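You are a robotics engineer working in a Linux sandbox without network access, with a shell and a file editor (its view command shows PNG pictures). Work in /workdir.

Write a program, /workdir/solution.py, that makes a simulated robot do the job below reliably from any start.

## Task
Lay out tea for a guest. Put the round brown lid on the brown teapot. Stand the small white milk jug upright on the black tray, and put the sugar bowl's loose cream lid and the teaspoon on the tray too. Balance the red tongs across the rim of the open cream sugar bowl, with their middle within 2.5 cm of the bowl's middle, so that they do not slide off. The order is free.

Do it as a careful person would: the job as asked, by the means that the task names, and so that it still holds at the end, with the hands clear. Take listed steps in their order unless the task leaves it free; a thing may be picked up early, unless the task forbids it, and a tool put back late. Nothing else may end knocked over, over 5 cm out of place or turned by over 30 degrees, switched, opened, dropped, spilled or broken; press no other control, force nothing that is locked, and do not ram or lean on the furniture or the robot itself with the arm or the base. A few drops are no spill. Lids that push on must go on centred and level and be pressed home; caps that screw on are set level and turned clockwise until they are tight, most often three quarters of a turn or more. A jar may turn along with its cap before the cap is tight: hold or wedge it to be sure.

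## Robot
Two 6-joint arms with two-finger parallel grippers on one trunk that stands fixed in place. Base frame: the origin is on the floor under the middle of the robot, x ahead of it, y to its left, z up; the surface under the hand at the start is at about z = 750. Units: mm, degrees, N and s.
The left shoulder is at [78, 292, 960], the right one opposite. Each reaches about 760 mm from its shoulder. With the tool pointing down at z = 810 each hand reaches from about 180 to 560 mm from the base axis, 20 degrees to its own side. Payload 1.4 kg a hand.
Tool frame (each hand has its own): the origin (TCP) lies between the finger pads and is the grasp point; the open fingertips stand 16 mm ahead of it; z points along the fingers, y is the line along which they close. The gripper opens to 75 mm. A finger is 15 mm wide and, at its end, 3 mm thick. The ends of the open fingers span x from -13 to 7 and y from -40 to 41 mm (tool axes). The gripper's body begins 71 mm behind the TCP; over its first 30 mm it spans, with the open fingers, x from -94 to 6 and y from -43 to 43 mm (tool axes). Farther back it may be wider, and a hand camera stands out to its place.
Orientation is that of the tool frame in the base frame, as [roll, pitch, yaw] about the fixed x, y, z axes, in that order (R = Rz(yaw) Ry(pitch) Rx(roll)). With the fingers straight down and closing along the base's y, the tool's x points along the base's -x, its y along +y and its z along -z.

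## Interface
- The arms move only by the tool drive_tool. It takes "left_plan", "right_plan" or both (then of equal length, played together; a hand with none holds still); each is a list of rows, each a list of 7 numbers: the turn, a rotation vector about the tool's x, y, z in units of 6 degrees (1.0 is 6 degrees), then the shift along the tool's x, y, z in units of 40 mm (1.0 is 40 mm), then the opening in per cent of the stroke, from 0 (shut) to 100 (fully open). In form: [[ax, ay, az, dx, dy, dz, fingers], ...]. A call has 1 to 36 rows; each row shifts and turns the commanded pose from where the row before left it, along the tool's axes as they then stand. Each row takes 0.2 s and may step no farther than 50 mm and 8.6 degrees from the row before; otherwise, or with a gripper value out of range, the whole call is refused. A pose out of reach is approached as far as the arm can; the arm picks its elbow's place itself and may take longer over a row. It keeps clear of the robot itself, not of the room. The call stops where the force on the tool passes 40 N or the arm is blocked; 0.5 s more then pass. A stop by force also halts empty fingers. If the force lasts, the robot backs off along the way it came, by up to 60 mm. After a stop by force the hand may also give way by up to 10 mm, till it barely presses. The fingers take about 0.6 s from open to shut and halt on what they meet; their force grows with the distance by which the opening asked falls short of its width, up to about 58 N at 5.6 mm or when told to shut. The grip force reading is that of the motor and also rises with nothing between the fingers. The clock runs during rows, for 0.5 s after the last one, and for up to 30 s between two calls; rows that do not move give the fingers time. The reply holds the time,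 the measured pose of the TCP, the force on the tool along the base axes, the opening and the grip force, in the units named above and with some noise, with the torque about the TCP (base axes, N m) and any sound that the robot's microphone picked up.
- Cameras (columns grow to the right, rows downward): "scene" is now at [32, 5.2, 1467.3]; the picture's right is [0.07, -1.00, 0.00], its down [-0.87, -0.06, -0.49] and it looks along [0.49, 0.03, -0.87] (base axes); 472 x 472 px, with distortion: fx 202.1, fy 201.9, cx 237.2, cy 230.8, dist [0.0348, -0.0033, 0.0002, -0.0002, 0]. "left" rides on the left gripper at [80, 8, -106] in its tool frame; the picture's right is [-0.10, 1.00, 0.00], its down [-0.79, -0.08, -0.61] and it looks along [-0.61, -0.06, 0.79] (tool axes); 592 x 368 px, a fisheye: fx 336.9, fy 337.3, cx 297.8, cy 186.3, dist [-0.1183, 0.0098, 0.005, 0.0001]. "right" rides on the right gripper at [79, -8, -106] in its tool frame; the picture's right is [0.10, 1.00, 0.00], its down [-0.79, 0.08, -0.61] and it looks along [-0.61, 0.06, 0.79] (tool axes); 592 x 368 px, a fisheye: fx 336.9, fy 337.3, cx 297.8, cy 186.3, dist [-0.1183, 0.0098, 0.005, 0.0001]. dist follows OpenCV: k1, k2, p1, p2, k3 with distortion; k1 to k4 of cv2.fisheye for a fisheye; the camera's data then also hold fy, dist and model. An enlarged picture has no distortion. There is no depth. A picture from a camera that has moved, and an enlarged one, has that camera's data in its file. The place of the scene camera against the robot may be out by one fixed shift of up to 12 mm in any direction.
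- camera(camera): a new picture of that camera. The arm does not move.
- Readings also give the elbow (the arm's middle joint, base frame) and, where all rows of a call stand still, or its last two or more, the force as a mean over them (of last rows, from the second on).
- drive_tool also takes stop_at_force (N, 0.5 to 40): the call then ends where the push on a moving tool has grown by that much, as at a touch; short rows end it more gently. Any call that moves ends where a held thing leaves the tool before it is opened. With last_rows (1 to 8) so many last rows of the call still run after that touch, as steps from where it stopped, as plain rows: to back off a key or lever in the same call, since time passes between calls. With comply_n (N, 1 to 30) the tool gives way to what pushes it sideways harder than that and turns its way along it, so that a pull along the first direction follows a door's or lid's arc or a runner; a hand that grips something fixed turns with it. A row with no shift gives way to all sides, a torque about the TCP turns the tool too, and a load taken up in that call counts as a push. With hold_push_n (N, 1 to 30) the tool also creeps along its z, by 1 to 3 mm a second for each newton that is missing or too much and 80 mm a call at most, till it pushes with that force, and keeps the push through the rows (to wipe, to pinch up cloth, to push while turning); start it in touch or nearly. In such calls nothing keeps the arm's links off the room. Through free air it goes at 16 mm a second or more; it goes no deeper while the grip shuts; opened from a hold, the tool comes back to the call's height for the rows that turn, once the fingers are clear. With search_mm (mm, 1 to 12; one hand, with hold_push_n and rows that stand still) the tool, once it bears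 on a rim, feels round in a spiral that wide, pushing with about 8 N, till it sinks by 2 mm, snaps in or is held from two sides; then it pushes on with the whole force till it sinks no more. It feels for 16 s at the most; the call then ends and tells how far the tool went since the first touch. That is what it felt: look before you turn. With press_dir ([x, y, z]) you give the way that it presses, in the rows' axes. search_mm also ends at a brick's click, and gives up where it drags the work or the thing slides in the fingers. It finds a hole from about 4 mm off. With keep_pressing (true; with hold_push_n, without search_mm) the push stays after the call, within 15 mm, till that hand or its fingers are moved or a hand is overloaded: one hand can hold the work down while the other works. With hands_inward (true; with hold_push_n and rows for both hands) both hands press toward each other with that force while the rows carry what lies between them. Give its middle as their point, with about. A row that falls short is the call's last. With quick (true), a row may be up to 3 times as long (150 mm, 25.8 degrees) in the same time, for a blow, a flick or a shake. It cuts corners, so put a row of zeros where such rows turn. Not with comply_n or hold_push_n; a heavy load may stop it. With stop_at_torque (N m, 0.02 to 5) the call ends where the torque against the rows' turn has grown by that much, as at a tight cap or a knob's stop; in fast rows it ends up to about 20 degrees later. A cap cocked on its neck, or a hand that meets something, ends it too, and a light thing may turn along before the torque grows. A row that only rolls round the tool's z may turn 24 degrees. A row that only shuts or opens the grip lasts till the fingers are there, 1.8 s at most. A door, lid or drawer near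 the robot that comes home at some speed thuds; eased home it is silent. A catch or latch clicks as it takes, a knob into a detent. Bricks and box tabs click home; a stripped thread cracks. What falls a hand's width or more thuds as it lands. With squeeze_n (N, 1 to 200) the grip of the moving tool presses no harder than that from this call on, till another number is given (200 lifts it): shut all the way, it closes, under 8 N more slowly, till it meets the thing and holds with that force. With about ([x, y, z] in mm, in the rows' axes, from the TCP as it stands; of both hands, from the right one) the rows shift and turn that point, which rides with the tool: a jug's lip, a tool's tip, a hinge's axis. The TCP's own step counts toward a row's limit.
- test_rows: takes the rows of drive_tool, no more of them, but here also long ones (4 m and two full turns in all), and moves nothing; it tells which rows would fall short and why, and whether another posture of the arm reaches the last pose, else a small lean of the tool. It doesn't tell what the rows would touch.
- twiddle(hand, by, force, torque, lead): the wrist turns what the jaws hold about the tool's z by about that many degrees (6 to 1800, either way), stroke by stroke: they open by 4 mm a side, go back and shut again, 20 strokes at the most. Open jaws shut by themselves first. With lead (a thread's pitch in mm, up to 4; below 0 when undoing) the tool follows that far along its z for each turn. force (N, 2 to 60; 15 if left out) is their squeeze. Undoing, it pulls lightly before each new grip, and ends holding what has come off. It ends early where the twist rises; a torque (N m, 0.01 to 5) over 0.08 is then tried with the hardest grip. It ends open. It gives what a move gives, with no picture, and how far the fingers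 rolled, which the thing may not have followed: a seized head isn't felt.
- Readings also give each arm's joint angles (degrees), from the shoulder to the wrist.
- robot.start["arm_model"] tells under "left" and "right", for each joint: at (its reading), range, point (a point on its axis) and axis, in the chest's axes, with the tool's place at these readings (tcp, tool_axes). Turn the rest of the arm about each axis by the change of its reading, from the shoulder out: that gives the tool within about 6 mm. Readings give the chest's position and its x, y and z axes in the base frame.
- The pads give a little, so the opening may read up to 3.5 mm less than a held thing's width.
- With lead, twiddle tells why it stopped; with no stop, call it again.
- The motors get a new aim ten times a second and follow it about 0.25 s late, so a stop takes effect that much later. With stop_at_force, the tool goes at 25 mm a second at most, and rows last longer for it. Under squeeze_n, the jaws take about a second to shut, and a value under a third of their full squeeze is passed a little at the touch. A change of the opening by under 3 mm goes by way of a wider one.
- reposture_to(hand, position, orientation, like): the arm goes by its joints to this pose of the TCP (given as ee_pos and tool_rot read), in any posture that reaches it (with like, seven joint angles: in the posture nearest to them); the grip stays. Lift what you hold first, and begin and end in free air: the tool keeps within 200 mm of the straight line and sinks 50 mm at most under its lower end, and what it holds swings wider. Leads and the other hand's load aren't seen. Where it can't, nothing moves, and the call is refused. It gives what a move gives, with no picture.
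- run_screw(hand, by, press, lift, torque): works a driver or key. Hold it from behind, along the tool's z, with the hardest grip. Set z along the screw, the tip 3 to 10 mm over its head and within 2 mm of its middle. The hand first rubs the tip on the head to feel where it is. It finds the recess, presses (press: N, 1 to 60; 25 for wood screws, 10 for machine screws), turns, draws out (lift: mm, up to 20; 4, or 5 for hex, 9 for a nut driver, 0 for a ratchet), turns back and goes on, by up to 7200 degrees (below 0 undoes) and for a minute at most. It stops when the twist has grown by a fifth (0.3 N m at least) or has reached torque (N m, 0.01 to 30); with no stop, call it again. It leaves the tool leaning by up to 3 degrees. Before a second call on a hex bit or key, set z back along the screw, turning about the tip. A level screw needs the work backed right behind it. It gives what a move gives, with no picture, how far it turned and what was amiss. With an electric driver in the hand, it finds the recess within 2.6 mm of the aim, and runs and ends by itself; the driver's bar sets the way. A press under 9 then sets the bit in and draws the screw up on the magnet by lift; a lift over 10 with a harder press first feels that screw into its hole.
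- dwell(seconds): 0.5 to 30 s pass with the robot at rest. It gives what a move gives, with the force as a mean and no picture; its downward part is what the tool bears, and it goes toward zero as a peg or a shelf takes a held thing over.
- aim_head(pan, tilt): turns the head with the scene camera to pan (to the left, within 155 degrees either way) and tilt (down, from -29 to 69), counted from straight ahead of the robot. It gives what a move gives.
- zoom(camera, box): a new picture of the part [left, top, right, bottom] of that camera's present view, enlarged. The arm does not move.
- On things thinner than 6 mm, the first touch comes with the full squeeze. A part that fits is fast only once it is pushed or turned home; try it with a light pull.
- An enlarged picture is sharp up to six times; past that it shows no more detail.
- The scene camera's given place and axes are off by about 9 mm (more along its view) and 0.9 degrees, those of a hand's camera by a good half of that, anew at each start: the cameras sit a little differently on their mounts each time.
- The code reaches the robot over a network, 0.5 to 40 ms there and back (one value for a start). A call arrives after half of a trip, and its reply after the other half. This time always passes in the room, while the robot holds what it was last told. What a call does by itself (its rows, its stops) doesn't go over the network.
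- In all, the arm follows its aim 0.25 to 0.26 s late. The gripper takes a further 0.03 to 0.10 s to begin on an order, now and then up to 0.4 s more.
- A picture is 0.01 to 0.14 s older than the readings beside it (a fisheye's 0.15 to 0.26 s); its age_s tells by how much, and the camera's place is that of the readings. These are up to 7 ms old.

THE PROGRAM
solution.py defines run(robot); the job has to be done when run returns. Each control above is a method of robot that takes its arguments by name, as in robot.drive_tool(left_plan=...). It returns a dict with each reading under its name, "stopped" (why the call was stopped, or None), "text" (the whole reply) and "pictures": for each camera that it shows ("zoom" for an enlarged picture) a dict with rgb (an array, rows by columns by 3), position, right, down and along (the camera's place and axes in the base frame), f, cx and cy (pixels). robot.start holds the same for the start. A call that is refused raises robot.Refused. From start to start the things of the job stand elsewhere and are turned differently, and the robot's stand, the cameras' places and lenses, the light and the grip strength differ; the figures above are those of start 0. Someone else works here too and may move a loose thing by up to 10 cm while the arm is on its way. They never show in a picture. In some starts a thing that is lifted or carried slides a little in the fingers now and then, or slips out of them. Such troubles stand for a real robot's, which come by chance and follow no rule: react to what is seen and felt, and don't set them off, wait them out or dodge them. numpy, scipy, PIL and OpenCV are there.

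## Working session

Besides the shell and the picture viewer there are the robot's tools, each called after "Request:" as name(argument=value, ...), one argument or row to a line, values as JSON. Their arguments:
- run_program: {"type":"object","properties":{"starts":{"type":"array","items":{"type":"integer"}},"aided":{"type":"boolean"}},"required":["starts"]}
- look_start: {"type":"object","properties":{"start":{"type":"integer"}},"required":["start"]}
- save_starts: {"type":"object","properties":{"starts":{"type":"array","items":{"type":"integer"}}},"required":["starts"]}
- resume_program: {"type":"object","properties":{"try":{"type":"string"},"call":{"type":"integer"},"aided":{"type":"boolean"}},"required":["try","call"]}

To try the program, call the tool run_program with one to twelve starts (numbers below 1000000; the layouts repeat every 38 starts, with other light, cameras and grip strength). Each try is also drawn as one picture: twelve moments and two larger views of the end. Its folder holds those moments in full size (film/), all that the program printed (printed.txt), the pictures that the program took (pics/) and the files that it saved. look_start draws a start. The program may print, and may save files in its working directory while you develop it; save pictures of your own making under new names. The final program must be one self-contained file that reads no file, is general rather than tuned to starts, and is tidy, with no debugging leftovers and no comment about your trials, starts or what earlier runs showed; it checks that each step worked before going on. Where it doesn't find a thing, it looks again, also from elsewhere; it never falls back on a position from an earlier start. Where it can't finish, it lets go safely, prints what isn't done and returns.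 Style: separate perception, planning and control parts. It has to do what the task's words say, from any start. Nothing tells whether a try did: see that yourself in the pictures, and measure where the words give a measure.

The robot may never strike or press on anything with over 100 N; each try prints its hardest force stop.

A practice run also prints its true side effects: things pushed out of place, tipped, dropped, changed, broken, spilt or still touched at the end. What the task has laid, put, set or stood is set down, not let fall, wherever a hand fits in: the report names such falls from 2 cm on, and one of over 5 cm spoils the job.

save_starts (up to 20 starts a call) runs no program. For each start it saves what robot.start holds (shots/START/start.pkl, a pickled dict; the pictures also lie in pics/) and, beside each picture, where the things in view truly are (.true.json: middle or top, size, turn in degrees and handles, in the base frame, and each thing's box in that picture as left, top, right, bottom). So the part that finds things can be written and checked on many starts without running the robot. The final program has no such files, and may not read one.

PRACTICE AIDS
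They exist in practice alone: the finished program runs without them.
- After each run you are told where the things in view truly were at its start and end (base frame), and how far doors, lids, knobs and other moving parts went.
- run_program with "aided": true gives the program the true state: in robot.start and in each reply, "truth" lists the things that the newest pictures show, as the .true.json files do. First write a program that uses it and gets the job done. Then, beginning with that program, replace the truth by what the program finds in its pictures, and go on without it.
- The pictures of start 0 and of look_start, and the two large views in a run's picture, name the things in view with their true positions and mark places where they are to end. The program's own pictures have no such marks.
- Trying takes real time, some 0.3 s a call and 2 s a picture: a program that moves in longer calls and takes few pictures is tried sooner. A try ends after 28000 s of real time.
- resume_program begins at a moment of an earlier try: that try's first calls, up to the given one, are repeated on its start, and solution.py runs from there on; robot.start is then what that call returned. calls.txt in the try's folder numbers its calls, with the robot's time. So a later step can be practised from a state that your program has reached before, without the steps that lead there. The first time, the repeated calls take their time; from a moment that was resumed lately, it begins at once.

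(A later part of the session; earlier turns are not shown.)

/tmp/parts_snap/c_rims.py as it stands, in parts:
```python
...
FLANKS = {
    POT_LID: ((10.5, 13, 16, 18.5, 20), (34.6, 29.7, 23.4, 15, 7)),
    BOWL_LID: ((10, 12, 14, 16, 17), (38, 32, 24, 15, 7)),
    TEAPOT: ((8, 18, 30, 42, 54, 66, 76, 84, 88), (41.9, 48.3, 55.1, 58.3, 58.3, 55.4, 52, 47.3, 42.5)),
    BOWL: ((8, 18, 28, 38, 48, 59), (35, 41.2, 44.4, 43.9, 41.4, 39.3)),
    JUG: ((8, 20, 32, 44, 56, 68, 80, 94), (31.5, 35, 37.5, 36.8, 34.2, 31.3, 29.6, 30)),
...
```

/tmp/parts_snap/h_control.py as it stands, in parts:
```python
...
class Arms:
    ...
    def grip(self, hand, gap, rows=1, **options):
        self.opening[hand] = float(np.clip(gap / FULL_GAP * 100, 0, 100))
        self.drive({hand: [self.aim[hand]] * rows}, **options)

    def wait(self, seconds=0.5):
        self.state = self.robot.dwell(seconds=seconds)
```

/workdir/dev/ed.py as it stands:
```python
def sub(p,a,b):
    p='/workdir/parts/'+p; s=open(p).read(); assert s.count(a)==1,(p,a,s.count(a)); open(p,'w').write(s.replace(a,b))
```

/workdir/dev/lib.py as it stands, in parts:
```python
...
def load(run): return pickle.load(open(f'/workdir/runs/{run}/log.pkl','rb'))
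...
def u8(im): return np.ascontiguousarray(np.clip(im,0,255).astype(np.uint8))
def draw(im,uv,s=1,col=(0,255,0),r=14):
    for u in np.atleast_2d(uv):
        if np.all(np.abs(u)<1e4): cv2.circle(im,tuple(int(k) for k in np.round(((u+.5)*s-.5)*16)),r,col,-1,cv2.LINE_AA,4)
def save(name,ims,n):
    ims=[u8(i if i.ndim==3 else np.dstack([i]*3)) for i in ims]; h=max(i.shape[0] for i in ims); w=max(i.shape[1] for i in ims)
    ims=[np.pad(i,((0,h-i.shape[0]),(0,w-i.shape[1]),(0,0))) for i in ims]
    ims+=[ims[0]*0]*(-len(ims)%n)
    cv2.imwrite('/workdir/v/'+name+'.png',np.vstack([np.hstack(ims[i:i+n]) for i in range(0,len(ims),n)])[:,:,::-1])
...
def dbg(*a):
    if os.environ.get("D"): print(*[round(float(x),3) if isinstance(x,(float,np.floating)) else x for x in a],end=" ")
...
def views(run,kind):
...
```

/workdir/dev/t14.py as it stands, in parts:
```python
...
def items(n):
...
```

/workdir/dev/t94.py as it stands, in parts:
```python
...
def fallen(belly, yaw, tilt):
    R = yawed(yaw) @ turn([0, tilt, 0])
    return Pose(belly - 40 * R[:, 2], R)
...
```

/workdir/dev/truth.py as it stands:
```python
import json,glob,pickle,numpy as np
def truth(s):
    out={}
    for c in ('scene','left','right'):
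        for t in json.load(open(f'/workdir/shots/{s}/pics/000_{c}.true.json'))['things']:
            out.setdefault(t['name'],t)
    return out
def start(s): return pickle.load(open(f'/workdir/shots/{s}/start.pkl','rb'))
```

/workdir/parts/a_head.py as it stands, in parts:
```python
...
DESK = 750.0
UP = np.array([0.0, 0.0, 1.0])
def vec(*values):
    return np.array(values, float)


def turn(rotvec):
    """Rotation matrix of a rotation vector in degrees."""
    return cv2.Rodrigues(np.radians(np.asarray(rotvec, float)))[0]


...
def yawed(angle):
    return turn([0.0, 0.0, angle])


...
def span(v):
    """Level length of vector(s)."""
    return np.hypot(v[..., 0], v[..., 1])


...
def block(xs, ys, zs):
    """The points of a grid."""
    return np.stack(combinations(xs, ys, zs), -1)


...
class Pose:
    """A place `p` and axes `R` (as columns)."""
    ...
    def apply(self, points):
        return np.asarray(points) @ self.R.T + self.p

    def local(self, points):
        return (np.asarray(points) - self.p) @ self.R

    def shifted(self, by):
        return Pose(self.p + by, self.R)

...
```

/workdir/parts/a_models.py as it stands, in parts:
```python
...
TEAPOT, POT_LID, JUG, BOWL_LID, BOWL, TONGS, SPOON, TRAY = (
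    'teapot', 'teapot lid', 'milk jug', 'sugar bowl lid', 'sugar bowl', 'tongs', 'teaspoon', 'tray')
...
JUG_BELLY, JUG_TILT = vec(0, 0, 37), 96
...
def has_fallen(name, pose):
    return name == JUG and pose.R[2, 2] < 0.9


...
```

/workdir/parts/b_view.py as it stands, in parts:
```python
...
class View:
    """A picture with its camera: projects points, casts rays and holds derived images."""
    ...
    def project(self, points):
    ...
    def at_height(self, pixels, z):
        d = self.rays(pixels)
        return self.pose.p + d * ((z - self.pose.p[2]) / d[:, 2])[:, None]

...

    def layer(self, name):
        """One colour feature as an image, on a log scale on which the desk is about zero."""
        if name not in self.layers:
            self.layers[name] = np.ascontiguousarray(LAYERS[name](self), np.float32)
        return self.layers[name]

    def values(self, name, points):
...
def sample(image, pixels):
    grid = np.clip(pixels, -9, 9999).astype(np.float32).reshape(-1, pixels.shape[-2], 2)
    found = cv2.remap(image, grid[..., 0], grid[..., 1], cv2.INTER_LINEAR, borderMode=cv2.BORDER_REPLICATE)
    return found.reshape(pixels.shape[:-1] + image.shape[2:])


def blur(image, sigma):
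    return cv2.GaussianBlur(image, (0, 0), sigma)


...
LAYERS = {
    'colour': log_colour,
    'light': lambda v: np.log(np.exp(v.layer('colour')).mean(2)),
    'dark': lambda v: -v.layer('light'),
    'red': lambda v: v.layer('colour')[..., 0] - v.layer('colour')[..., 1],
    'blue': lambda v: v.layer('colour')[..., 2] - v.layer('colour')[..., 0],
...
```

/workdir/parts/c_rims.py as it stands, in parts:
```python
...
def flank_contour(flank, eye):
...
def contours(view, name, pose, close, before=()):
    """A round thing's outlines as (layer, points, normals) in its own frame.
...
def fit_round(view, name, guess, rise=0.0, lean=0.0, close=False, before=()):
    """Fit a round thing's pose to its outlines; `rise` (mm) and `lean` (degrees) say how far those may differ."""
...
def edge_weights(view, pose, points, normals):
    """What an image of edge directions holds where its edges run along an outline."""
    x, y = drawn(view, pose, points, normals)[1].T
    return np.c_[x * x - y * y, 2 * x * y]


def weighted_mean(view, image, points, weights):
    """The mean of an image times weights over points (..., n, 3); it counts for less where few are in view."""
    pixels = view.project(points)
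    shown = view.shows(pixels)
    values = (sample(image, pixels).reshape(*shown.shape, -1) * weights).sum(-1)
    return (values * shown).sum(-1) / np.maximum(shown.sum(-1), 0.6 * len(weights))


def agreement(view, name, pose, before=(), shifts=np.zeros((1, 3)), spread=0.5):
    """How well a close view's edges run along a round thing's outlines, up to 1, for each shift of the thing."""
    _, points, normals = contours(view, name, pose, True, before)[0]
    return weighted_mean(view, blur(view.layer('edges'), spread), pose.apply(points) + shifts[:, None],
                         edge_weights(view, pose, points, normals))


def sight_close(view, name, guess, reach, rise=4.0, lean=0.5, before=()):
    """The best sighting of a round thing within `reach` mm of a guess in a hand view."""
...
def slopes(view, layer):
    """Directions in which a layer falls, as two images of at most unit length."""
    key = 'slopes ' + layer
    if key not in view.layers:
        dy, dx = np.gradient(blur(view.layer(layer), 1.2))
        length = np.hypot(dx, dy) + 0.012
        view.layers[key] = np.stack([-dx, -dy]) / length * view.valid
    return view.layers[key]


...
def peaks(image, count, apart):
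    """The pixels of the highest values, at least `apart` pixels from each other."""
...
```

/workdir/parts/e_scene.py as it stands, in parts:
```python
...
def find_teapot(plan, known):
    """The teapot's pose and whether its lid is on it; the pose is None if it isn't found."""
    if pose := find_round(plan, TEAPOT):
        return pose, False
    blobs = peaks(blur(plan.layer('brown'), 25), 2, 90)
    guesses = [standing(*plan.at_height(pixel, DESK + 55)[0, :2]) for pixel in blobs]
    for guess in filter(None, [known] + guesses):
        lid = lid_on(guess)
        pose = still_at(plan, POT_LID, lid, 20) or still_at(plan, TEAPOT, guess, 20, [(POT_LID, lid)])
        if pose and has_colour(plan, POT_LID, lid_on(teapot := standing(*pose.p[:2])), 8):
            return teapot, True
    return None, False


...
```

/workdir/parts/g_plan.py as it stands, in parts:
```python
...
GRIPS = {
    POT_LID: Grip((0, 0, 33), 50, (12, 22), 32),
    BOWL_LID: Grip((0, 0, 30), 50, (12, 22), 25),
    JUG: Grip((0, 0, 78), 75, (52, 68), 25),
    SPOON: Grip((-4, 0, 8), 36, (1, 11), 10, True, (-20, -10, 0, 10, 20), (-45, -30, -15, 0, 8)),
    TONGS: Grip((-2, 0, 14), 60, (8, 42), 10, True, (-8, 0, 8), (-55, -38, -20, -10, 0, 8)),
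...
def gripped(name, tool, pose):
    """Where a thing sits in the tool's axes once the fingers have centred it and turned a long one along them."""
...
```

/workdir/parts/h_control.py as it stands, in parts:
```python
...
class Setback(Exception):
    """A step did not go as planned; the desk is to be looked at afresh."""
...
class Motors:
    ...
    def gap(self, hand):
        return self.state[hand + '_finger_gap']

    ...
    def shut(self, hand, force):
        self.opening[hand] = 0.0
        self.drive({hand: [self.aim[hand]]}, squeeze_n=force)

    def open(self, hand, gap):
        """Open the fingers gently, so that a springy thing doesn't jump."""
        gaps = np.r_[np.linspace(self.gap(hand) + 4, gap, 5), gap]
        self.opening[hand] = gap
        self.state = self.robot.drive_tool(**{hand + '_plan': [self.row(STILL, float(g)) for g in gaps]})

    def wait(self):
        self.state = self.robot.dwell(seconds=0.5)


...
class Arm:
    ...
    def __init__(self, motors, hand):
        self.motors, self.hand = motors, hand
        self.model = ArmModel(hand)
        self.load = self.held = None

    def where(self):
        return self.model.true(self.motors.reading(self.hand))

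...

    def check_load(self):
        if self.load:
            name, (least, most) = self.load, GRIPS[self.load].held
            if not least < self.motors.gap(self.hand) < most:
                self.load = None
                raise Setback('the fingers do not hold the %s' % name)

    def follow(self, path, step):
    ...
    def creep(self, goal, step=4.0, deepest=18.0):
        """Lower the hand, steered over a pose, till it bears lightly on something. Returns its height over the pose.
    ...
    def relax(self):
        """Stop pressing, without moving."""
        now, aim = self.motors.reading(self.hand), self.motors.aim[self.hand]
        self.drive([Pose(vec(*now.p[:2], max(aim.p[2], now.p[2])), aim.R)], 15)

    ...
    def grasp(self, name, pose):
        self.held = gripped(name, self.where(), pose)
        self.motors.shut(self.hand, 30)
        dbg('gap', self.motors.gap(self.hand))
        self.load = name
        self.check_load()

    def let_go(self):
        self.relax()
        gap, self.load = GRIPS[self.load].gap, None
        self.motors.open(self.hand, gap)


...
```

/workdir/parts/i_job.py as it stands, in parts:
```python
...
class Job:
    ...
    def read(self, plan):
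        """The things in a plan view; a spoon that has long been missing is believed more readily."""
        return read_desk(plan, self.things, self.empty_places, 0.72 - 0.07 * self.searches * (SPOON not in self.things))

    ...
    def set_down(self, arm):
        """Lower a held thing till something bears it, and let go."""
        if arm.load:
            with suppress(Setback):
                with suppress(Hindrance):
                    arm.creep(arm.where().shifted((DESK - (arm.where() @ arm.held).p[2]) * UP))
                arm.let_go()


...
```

View /workdir/runs/044_start2/film.png

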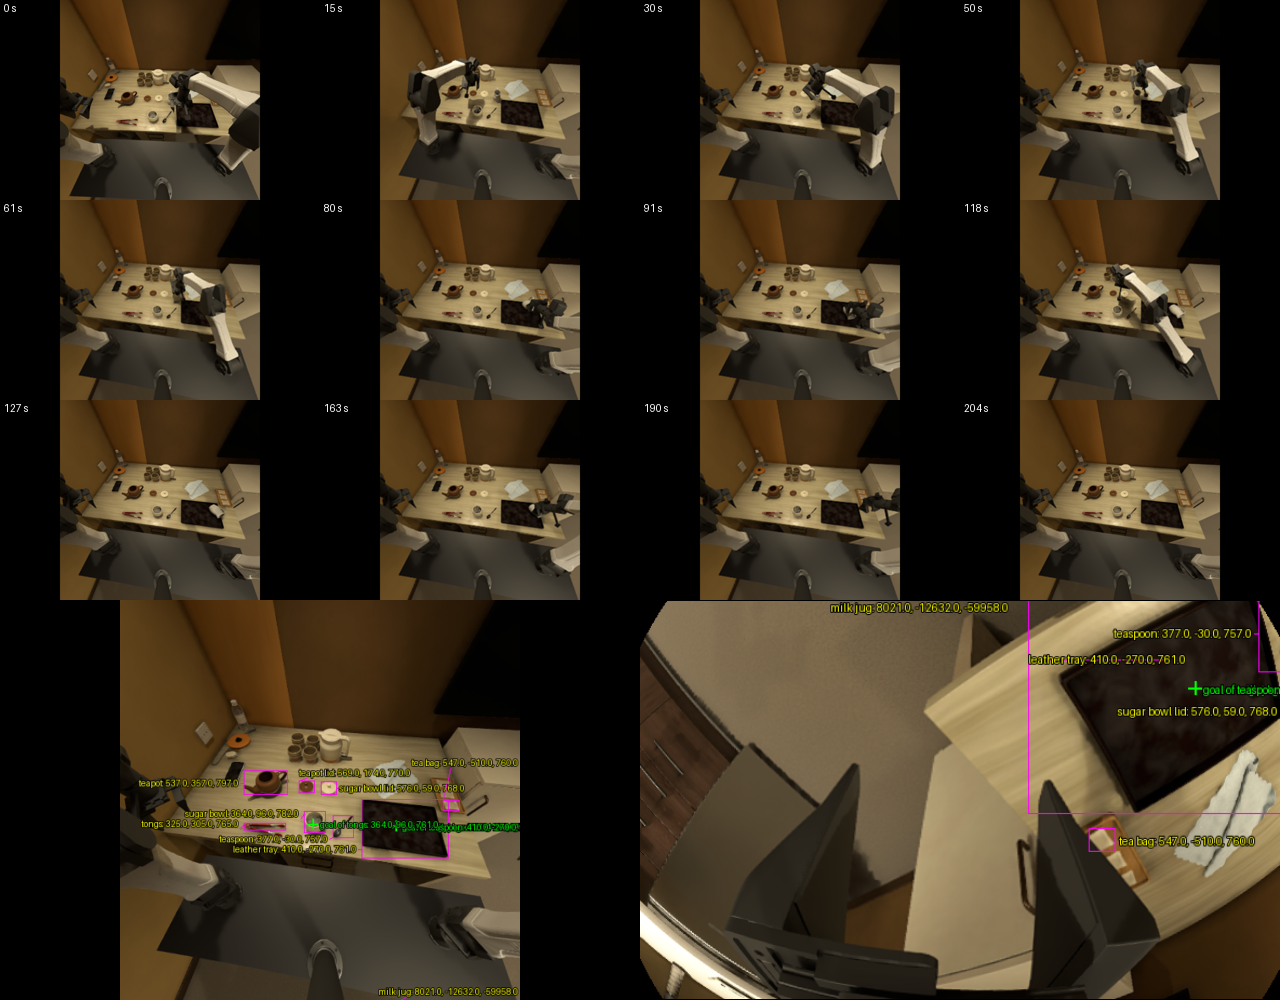

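```bash
cd /workdir/dev; cat > t96.py <<'E'
from lib import *
# finger gaps after each lost load
for f in sorted(glob.glob('/workdir/runs/0[234]*/dbg.txt')):
    run=f.split('/')[3]
    rows=[l for l in open(f) if 'SETBACK the fingers do not' in l]
    if not rows or not os.path.exists(f[:-7]+'log.pkl'): continue
    L=load(run)
    for l in rows:
        i=int(l.split()[0]); a=L[i][1].get('args',{}); h='left' if 'left_plan' in a or a.get('camera')=='left' else 'right'
        print(run,l.split('hold the')[1].strip(),[L[k][1].get(h+'_finger_gap') for k in range(i-1,min(i+5,len(L)))])
E
timeout 550 python3 t96.py
```

```text
023_start111 teaspoon [None, 0.9, 0.9, 0.9, 0.9, 0.9]
023_start78 milk jug [None, 31.3, 11.2, 0.0, 0.0, 0.0]
023_start79 teapot lid [None, 0.0, 0.0, 0.0, 0.0, 0.0]
023_start79 teapot lid [None, 0.3, 0.3, 0.3, 0.3, 0.3]
023_start79 sugar bowl lid [None, 0.0, 0.0, 0.0, 0.0, 0.0]
024_start86 teapot lid [19.5, 0.0, 0.0, 0.0, 0.0, 0.0]
024_start86 teaspoon [None, 0.0, 0.0, 0.0, 0.0, 0.0]
027_start126 sugar bowl lid [None, 0.0, 0.0, 0.0, 0.0, 0.0]
031_start71 teapot lid [None, 0.0, 0.0, 0.0, 0.0, 0.0]
032_start50 teapot lid [19.5, 0.0, 0.0, 0.0, 0.0, 0.0]
034_start145 teapot lid [19.8, 0.0, 0.0, 0.0, 0.0, 0.0]
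034_start145 teaspoon [6.1, 1.0, 1.0, 1.0, 1.0, None]
035_start157 teapot lid [None, 0.0, 0.0, 0.0, 0.0, 0.0]
035_start164 sugar bowl lid [None, 0.0, 0.0, 0.0, 0.0, 0.0]
037_start0 teapot lid [18.5, 32.5, 32.5, 32.5, 32.5, 32.5]
037_start0 sugar bowl lid [18.8, 32.8, 32.8, 32.8, 32.8, 32.8]
037_start0 milk jug [61.2, 75.0, 75.0, 75.0, 75.0, 75.0]
037_start12 sugar bowl lid [18.7, 32.8, 32.8, 32.8, 32.8, 32.8]
037_start12 milk jug [60.1, 74.1, 74.1, 74.1, 74.1, 74.1]
037_start12 teapot lid [18.7, 4.7, 0.0, 0.0, 0.0, None]
037_start12 teapot lid [18.7, 32.8, 32.8, 32.8, 32.8, 32.8]
037_start15 sugar bowl lid [18.8, 32.8, 32.8, 32.8, 32.8, 32.8]
037_start15 milk jug [60.1, 74.1, 74.1, 74.1, 74.1, 74.1]
037_start18 teapot lid [18.9, 33.0, 33.0, 33.0, 33.0, 33.0]
037_start21 sugar bowl lid [19.0, 32.9, 32.9, 32.9, 32.9, 32.9]
037_start21 teaspoon [6.2, 20.4, 20.4, 20.4, 20.4, 20.4]
037_start21 milk jug [60.7, 74.9, 74.9, 74.9, 74.9, 74.9]
037_start3 teapot lid [18.9, 33.0, 33.0, 33.0, 33.0, 33.0]
037_start3 milk jug [60.5, 74.4, 74.4, 74.4, 74.4, 74.4]
037_start6 teaspoon [5.4, 19.3, 19.3, 19.3, 19.3, 19.3]
037_start6 milk jug [60.4, 74.5, 74.5, 74.5, 74.5, 74.5]
037_start6 tongs [None, 0.0, 0.0, 0.0, 0.0, 0.0]
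037_start9 teapot lid [18.6, 32.7, 32.7, 32.7, 32.7, 32.7]
037_start9 teapot lid [None, 0.5, 0.5, 0.5, 0.5, 0.5]
037_start9 sugar bowl lid [18.6, 32.4, 32.4, 32.4, 32.4, 32.4]
037_start9 teaspoon [4.9, 18.9, 18.9, 18.9, 18.9, 18.9]
037_start9 milk jug [60.2, 74.0, 74.0, 74.0, 74.0, 74.0]
041_start240 milk jug [None, 27.7, 0.0, 0.0, 0.0, 0.0]
041_start299 teapot lid [None, 0.0, 0.0, 0.0, 0.0, 0.0]
041_start354 teaspoon [5.8, 0.0, 0.0, 0.0, 0.0, None]
043_start406 milk jug [None, 36.4, 16.4, 0.0, 0.0, 0.0]
043_start459 teapot lid [None, 0.0, 0.0, 0.0, 0.0, 0.0]
043_start459 sugar bowl lid [None, 0.0, 0.0, 0.0, 0.0, 0.0]
044_start2 milk jug [75.0, 71.7, 71.7, 71.7, 71.7, 71.7]
```

```bash
cd /workdir/dev; cat > t97.py <<'E'
from lib import *
ims=[]
for run in sys.argv[1:]:
  O=list(views(run,'hand'))
  for k,o in enumerate(O):
    g=o['things'].get(JUG)
    if g is None or not has_fallen(JUG,g) or o['load']: continue
    v=o['view']; im=u8((v.rgb/255)**.7*255+~v.valid[...,None]*vec(0,0,30))
    s=sight_close(v,JUG,g,20,6.,6.)
    draw(im,v.project(g.apply(contours(v,JUG,g,True)[0][1]))[::2],col=(255,0,0),r=12)
    draw(im,v.project(s.pose.apply(contours(v,JUG,s.pose,True)[0][1])),r=14)
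    cv2.putText(im,'%s %d %.2f'%(run[4:],o['i'],s.support),(80,20),0,.6,(0,255,255)); ims.append(im[:340,50:540])
save('a',ims[:20],4)
E
python3 t97.py 044_start2 044_start1 044_start4
```

```text
(no output)
```

View /workdir/v/a.png

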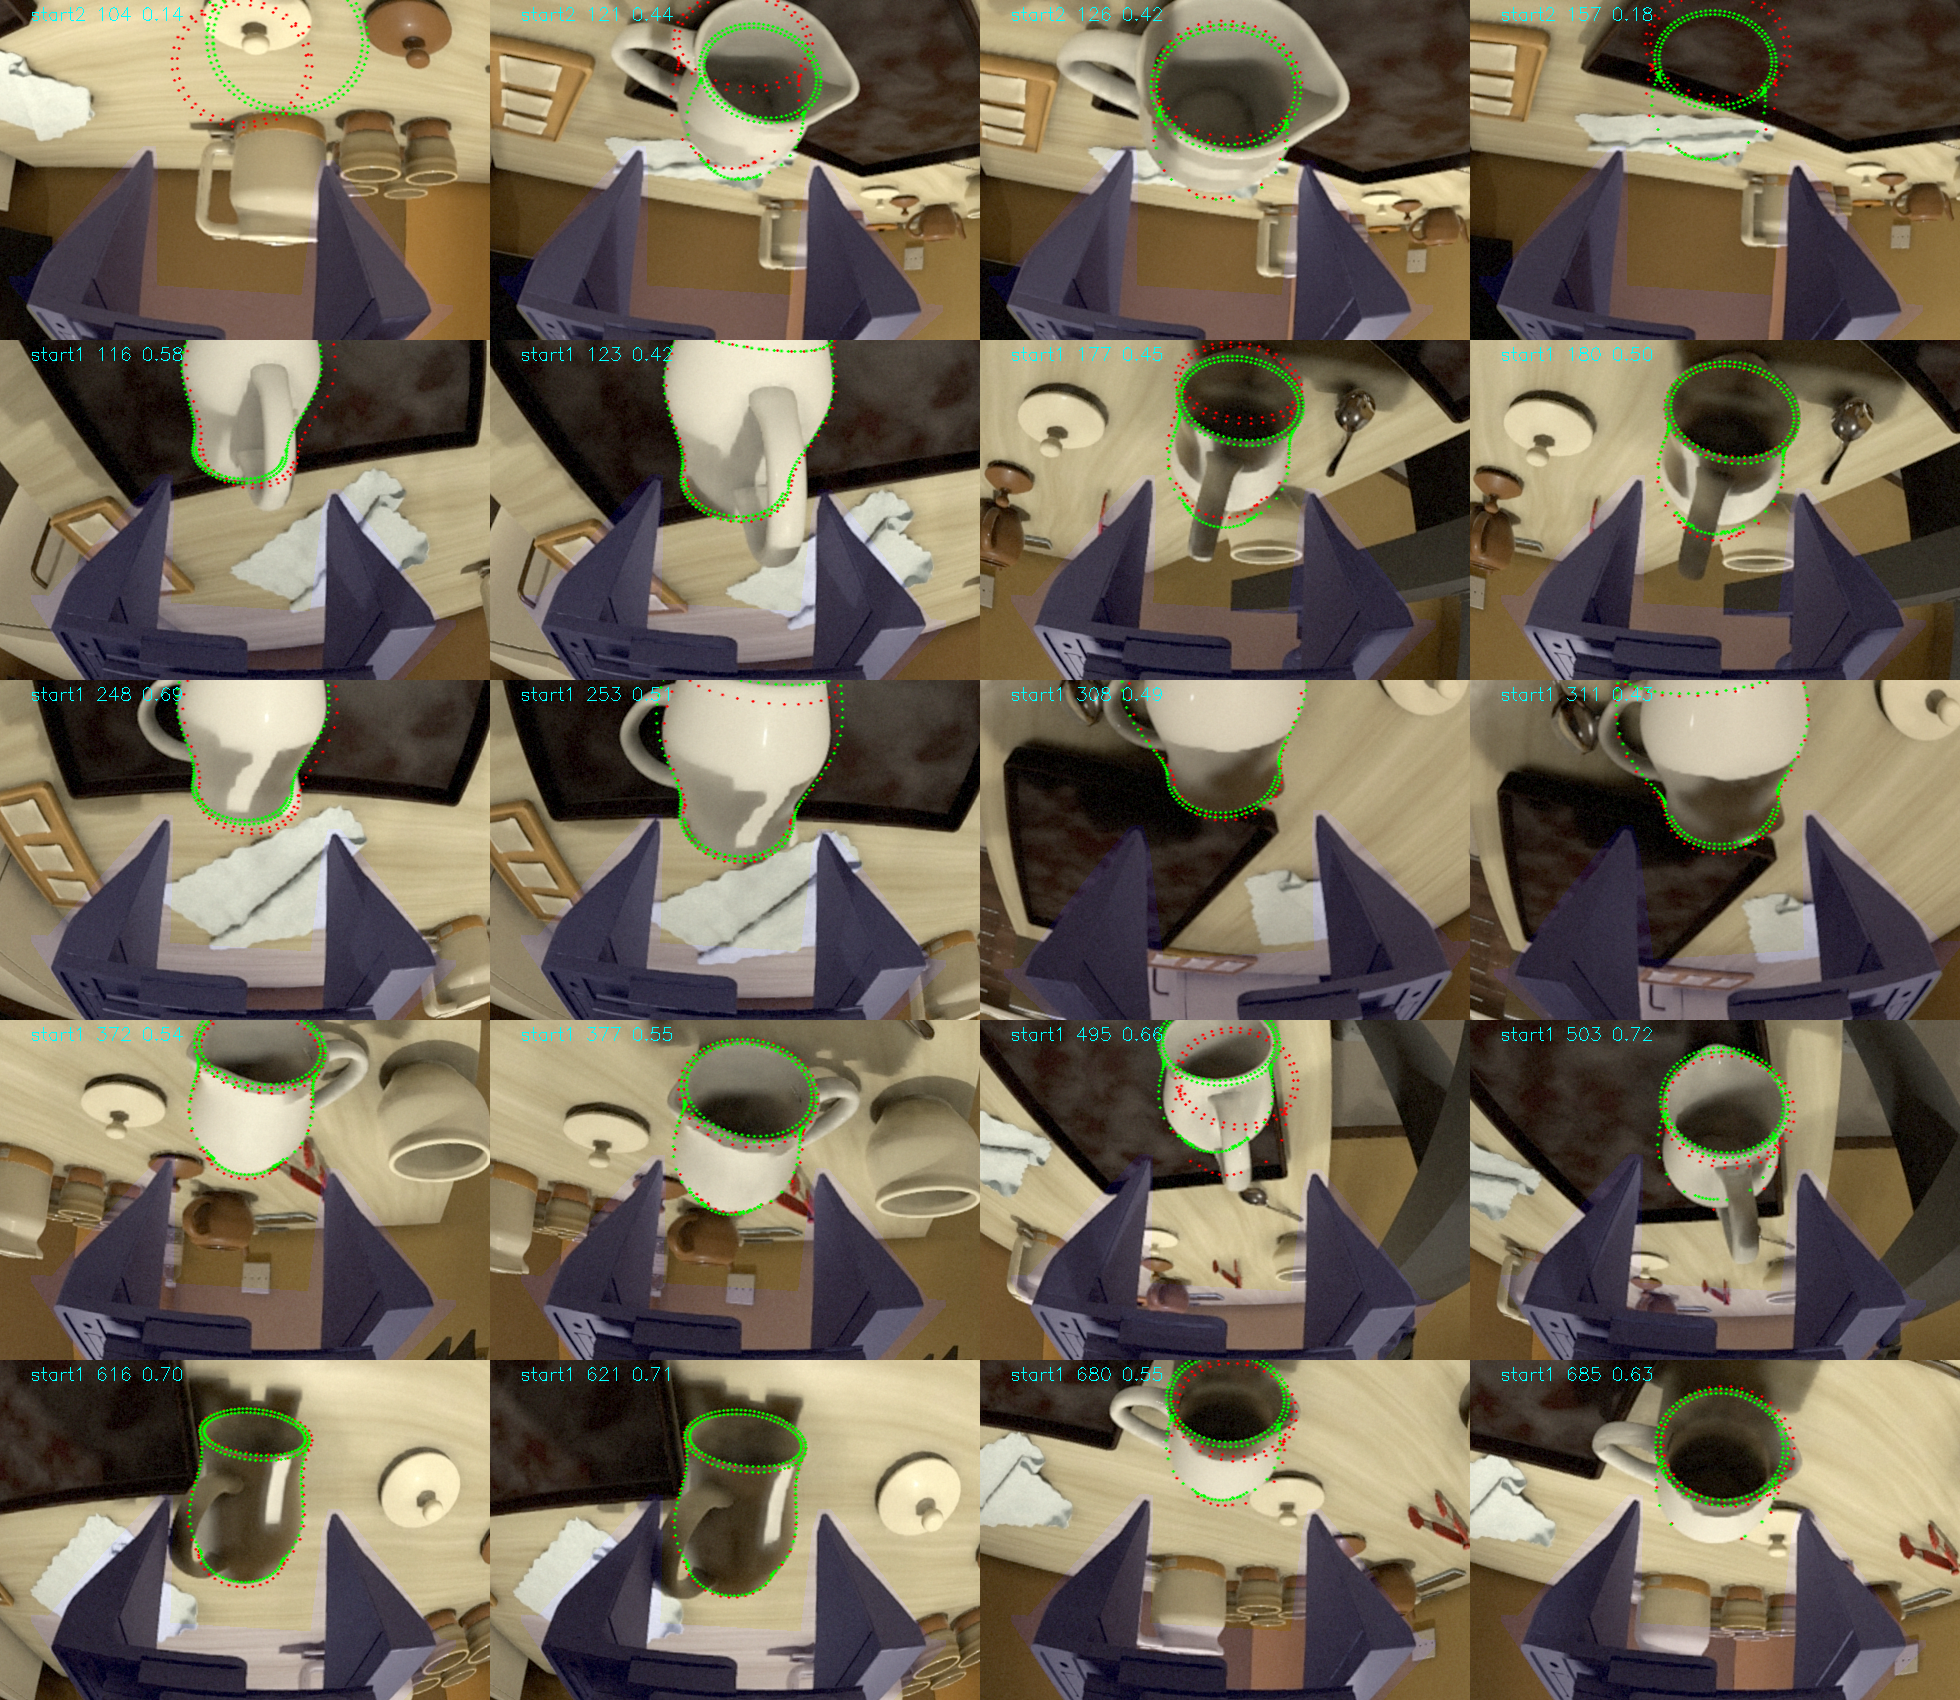

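```bash
cd /workdir/dev; python3 - <<'E'
from ed import sub
sub('h_control.py','''    def wait(self):
        self.state = self.robot.dwell(seconds=0.5)
''','''    def wait(self, seconds=0.5):
        self.state = self.robot.dwell(seconds=seconds)
''')
sub('h_control.py','''        self.load = self.held = None
''','''        self.load = self.held = self.grip = None
''')
sub('h_control.py','''    def check_load(self):
        if self.load:
            name, (least, most) = self.load, GRIPS[self.load].held
            if not least < self.motors.gap(self.hand) < most:
                self.load = None
                raise Setback('the fingers do not hold the %s' % name)
''','''    def holds_well(self):
        return self.grip.held[0] < self.motors.gap(self.hand) < self.grip.held[1]

    def holds_anything(self):
        self.motors.wait(1.5)
        return bool(self.load) or (self.motors.opening[self.hand] == 0 and self.motors.gap(self.hand) > 2)

    def check_load(self):
        if self.load and not self.holds_well():
            self.load = None
            raise Setback('the fingers have lost their hold')
''')
sub('h_control.py','''        self.held = gripped(name, self.where(), pose)
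        self.motors.shut(self.hand, 30)
        dbg('gap', self.motors.gap(self.hand))
        self.load = name
        self.check_load()

    def let_go(self):
        self.relax()
        gap, self.load = GRIPS[self.load].gap, None
        self.motors.open(self.hand, gap)
''','''        self.grip, self.held = GRIPS[name], gripped(name, self.where(), pose)
        self.motors.shut(self.hand, 30)
        dbg('gap', self.motors.gap(self.hand))
        if not self.holds_well():
            self.let_go()
            raise Setback('the fingers have not taken a proper hold')
        self.load = name

    def let_go(self):
        self.load = None
        self.relax()
        self.motors.open(self.hand, self.grip.gap)
''')
sub('i_job.py','''        """Lower a held thing till something bears it, and let go."""
        if arm.load:
            with suppress(Setback):
                with suppress(Hindrance):
                    arm.creep(arm.where().shifted((DESK - (arm.where() @ arm.held).p[2]) * UP))
                arm.let_go()
''','''        """Lower whatever is between the fingers till something bears it, and let go."""
        if arm.holds_anything():
            with suppress(Setback):
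                arm.creep(arm.where().shifted((DESK - (arm.where() @ arm.held).p[2]) * UP))
            arm.let_go()
''')
E
cat > t98.py <<'E'
"""collect plan views with a fallen jug (truth) and some without any jug -> /tmp/fallen.pkl"""
from lib import *
out=[]
for run in ['037_start15','041_start240']+[d.split('/')[-1] for d in sorted(glob.glob('/workdir/runs/04[4-9]_*')+glob.glob('/workdir/runs/05*'))]:
    if 'TOPPLE' not in open(f'/workdir/runs/{run}/dbg.txt').read() and run[:3] not in ('037','041'): continue
    last=None
    for o in views(run,'plan'):
        t=[t for t in (o['truth'] or []) if 'jug' in t['name']]
        if not t or (t[0].get('tilt') or 0)<20: continue
        t=t[0]
        if last is not None and np.abs(vec(*t['centre'])-last).max()<4: continue
        last=vec(*t['centre']); v=o['view']
        out.append(dict(run=run,i=o['i'],t=t,rgb=v.rgb.astype(np.float16),eye=v.pose.p,focal=v.focal,centre=v.centre,valid=v.valid,things={n:(p.p,p.R) for n,p in o['things'].items()}))
        print(run,o['i'],t['centre'],t['tilt'],t['yaw'],t['handles'])
pickle.dump(out,open('/tmp/fallen.pkl','wb'))
E
python3 t98.py
cat >> lib.py <<'E'
def fallen_plans():
    for d in pickle.load(open('/tmp/fallen.pkl','rb')):
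        v=View(dict(rgb=d['rgb'].astype(np.float32),position=d['eye'],right=[0,-1,0],down=[-1,0,0],along=[0,0,-1],f=d['focal'][0],cx=d['centre'][0],cy=d['centre'][1])); v.valid=d['valid']
        yield dict(d,view=v,things={n:Pose(*p) for n,p in d['things'].items()})
E
```

```text
037_start15 556 [466.0, -320.0, 798.0] 40 -44.0 [[504.0, -353.0, 775.0]]
041_start240 168 [501.0, -195.0, 787.0] 96 6.0 [[555.0, -202.0, 775.0]]
041_start240 282 [494.0, -209.0, 787.0] 96 18.0 [[547.0, -206.0, 775.0]]
044_start1 103 [421.0, -285.0, 810.0] 88 75.0 [[436.0, -280.0, 863.0]]
044_start1 163 [422.0, -4.0, 805.0] 88 33.0 [[436.0, -11.0, 858.0]]
044_start1 234 [451.0, -303.0, 784.0] 96 -97.0 [[458.0, -353.0, 762.0]]
044_start1 294 [412.0, -26.0, 779.0] 96 -159.0 [[372.0, -57.0, 757.0]]
044_start1 358 [391.0, 79.0, 779.0] 96 142.0 [[344.0, 99.0, 757.0]]
044_start1 482 [332.0, -268.0, 811.0] 76 116.0 [[321.0, -266.0, 865.0]]
044_start1 603 [515.0, -83.0, 803.0] 92 -103.0 [[496.0, -106.0, 850.0]]
044_start1 667 [452.0, -64.0, 786.0] 76 -67.0 [[461.0, -118.0, 780.0]]
044_start1 793 [401.0, -343.0, 811.0] 76 167.0 [[397.0, -333.0, 865.0]]
044_start2 91 [437.0, -404.0, 790.0] 83 -62.0 [[450.0, -457.0, 781.0]]
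044_start2 143 [202.0, -493.0, 994.0] 38 -146.0 [[153.0, -517.0, 1002.0]]
044_start4 101 [432.0, -172.0, 796.0] 45 -22.0 [[477.0, -187.0, 768.0]]
044_start4 236 [331.0, -145.0, 787.0] 96 148.0 [[279.0, -129.0, 776.0]]
```

```bash
cd /workdir/dev; python3 - <<'E'
from ed import sub
sub('b_view.py','''    def layer(self, name):
        """One colour feature as an image, on a log scale on which the desk is about zero."""
        if name not in self.layers:
            self.layers[name] = np.ascontiguousarray(LAYERS[name](self), np.float32)
        return self.layers[name]
''','''    def layer(self, name, spread=0.0):
        """One colour feature as an image, blurred by `spread`, on a log scale on which the desk is about zero."""
        if (name, spread) not in self.layers:
            image = blur(self.layer(name), spread) if spread else LAYERS[name](self)
            self.layers[name, spread] = np.ascontiguousarray(image, np.float32)
        return self.layers[name, spread]
''')
sub('c_rims.py',"weighted_mean(view, blur(view.layer('edges'), spread), pose","weighted_mean(view, view.layer('edges', spread), pose")
sub('c_rims.py',"np.gradient(blur(view.layer(layer), 1.2))","np.gradient(view.layer(layer, 1.2))")
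sub('e_scene.py',"peaks(blur(plan.layer('brown'), 25), 2, 90)","peaks(plan.layer('brown', 25), 2, 90)")
E
cat > t99.py <<'E'
from lib import *
def jug_votes(plan, pose, shifts, spread):
    points, normals = flank_contour(FLANKS[JUG], pose.local(plan.pose.p))
    if len(points) < 20:
        return np.zeros(len(shifts))
    flanks = pose.apply(points) + shifts[:, None]
    inside, outside = (sample(plan.layer('china'), plan.project(flanks + by * normals @ pose.R.T)) for by in (-7, 5))
    edges = weighted_mean(plan, plan.layer('edges', spread), flanks, edge_weights(plan, pose, points, normals))
    return (np.mean(inside - outside, -1) / 2 + edges + agreement(plan, JUG, pose, (), shifts, spread)) / 2.5
def find(plan, things):
    shifts = block(np.arange(-36, 37, 4), np.arange(-36, 37, 4), [0])
    axes = [yawed(yaw) @ turn([0, tilt, 0]) for yaw in range(0, 360, 12) for tilt in (42, 76, JUG_TILT)]
    found=[]
    for pixel in peaks(plan.layer('china', 14) - plan.layer('china', 45), 6, 60):
        guesses = [Pose(plan.at_height(pixel, DESK + 42)[0] - R @ JUG_BELLY, R) for R in axes]
        votes = np.array([jug_votes(plan, guess, shifts, 2.0) for guess in guesses])
        for i in np.argsort(-votes.max(1))[:5]:
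            pose = fit_round(plan, JUG, guesses[i].shifted(shifts[votes[i].argmax()]), 2.0, 8.0, True).pose
            found.append((jug_votes(plan, pose, np.zeros((1, 3)), 0.7)[0], pose))
    return sorted(found,key=lambda f:-f[0])
ims=[]
for k,d in enumerate(fallen_plans()):
    if d['t']['centre'][2]>900 or k%2!=int(sys.argv[1]): continue
    v=d['view']; t=time.time(); F=find(v,d['things']); c=vec(*d['t']['centre'])
    far=[f for f in F if span(f[1].apply(50*UP)-c)>60]; g=F[0][1]; loc=g.local(c)
    flip=[f for f in F if span(f[1].apply(50*UP)-c)<=60 and f[1].R[:,2]@g.R[:,2]<.9]
    print(k,d['run'],d['i'],'%.1fs best %.2f'%(time.time()-t,F[0][0]),'other pose %.2f'%(flip[0][0] if flip else 0),'far %.2f'%far[0][0],far[0][1].apply(JUG_BELLY).round(),'tilt %d/%d'%(np.degrees(np.arccos(g.R[2,2])),d['t']['tilt']),'r %.0f z %.0f'%(span(loc),loc[2]),'belly z %.0f'%g.apply(JUG_BELLY)[2])
    im=u8((v.rgb/255)**.7*255); draw(im,v.project(g.apply(contours(v,JUG,g,True)[0][1]))[::2],r=14)
    u=np.clip(v.project(c).astype(int),100,[1180,620]); im=np.ascontiguousarray(im[u[1]-100:u[1]+100,u[0]-100:u[0]+100]); cv2.putText(im,str(k),(5,15),0,.5,(0,255,255)); ims.append(im)
save('f'+sys.argv[1],ims,8)
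E
(python3 t99.py 0 & python3 t99.py 1; wait) | sort -n; python3 -c "
import cv2,numpy as np
cv2.imwrite('../v/a.png',np.vstack([cv2.imread('../v/f%d.png'%i) for i in (0,1)]))"
```

```text
0 037_start15 556 7.6s best 0.87 other pose 0.76 far 0.54 [ 378. -138.  787.] tilt 38/40 r 11 z 41 belly z 797
1 041_start240 168 7.8s best 0.71 other pose 0.64 far 0.56 [341. 180. 795.] tilt 101/96 r 14 z 52 belly z 798
2 041_start240 282 8.1s best 0.77 other pose 0.71 far 0.56 [341. 180. 795.] tilt 85/96 r 13 z 46 belly z 794
3 044_start1 103 7.9s best 0.90 other pose 0.75 far 0.38 [271.  19. 799.] tilt 77/88 r 11 z 53 belly z 797
4 044_start1 163 7.9s best 0.66 other pose 0.66 far 0.39 [270.  19. 802.] tilt 48/88 r 10 z 49 belly z 795
5 044_start1 234 8.1s best 0.76 other pose 0.68 far 0.38 [298.  43. 801.] tilt 82/96 r 13 z 40 belly z 787
6 044_start1 294 8.0s best 0.67 other pose 0.64 far 0.37 [271.  20. 795.] tilt 47/96 r 23 z 38 belly z 795
7 044_start1 358 7.7s best 0.72 other pose 0.71 far 0.40 [269.  19. 805.] tilt 95/96 r 21 z 49 belly z 789
8 044_start1 482 7.2s best 0.93 other pose 0.84 far 0.39 [270.  19. 803.] tilt 70/76 r 4 z 47 belly z 805
9 044_start1 603 7.2s best 0.82 other pose 0.58 far 0.39 [270.  20. 802.] tilt 94/92 r 9 z 48 belly z 797
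10 044_start1 667 6.9s best 0.76 other pose 0.56 far 0.67 [512.  66. 793.] tilt 75/76 r 17 z 47 belly z 788
11 044_start1 793 7.2s best 0.82 other pose 0.74 far 0.39 [271.  19. 796.] tilt 71/76 r 5 z 47 belly z 805
12 044_start2 91 6.9s best 0.80 other pose 0.60 far 0.69 [557.  56. 791.] tilt 81/83 r 18 z 55 belly z 793
14 044_start4 101 6.9s best 0.89 other pose 0.80 far 0.73 [562.  84. 790.] tilt 42/45 r 21 z 49 belly z 801
15 044_start4 236 6.9s best 0.74 other pose 0.73 far 0.74 [562.  84. 790.] tilt 39/96 r 264 z 226 belly z 790
```

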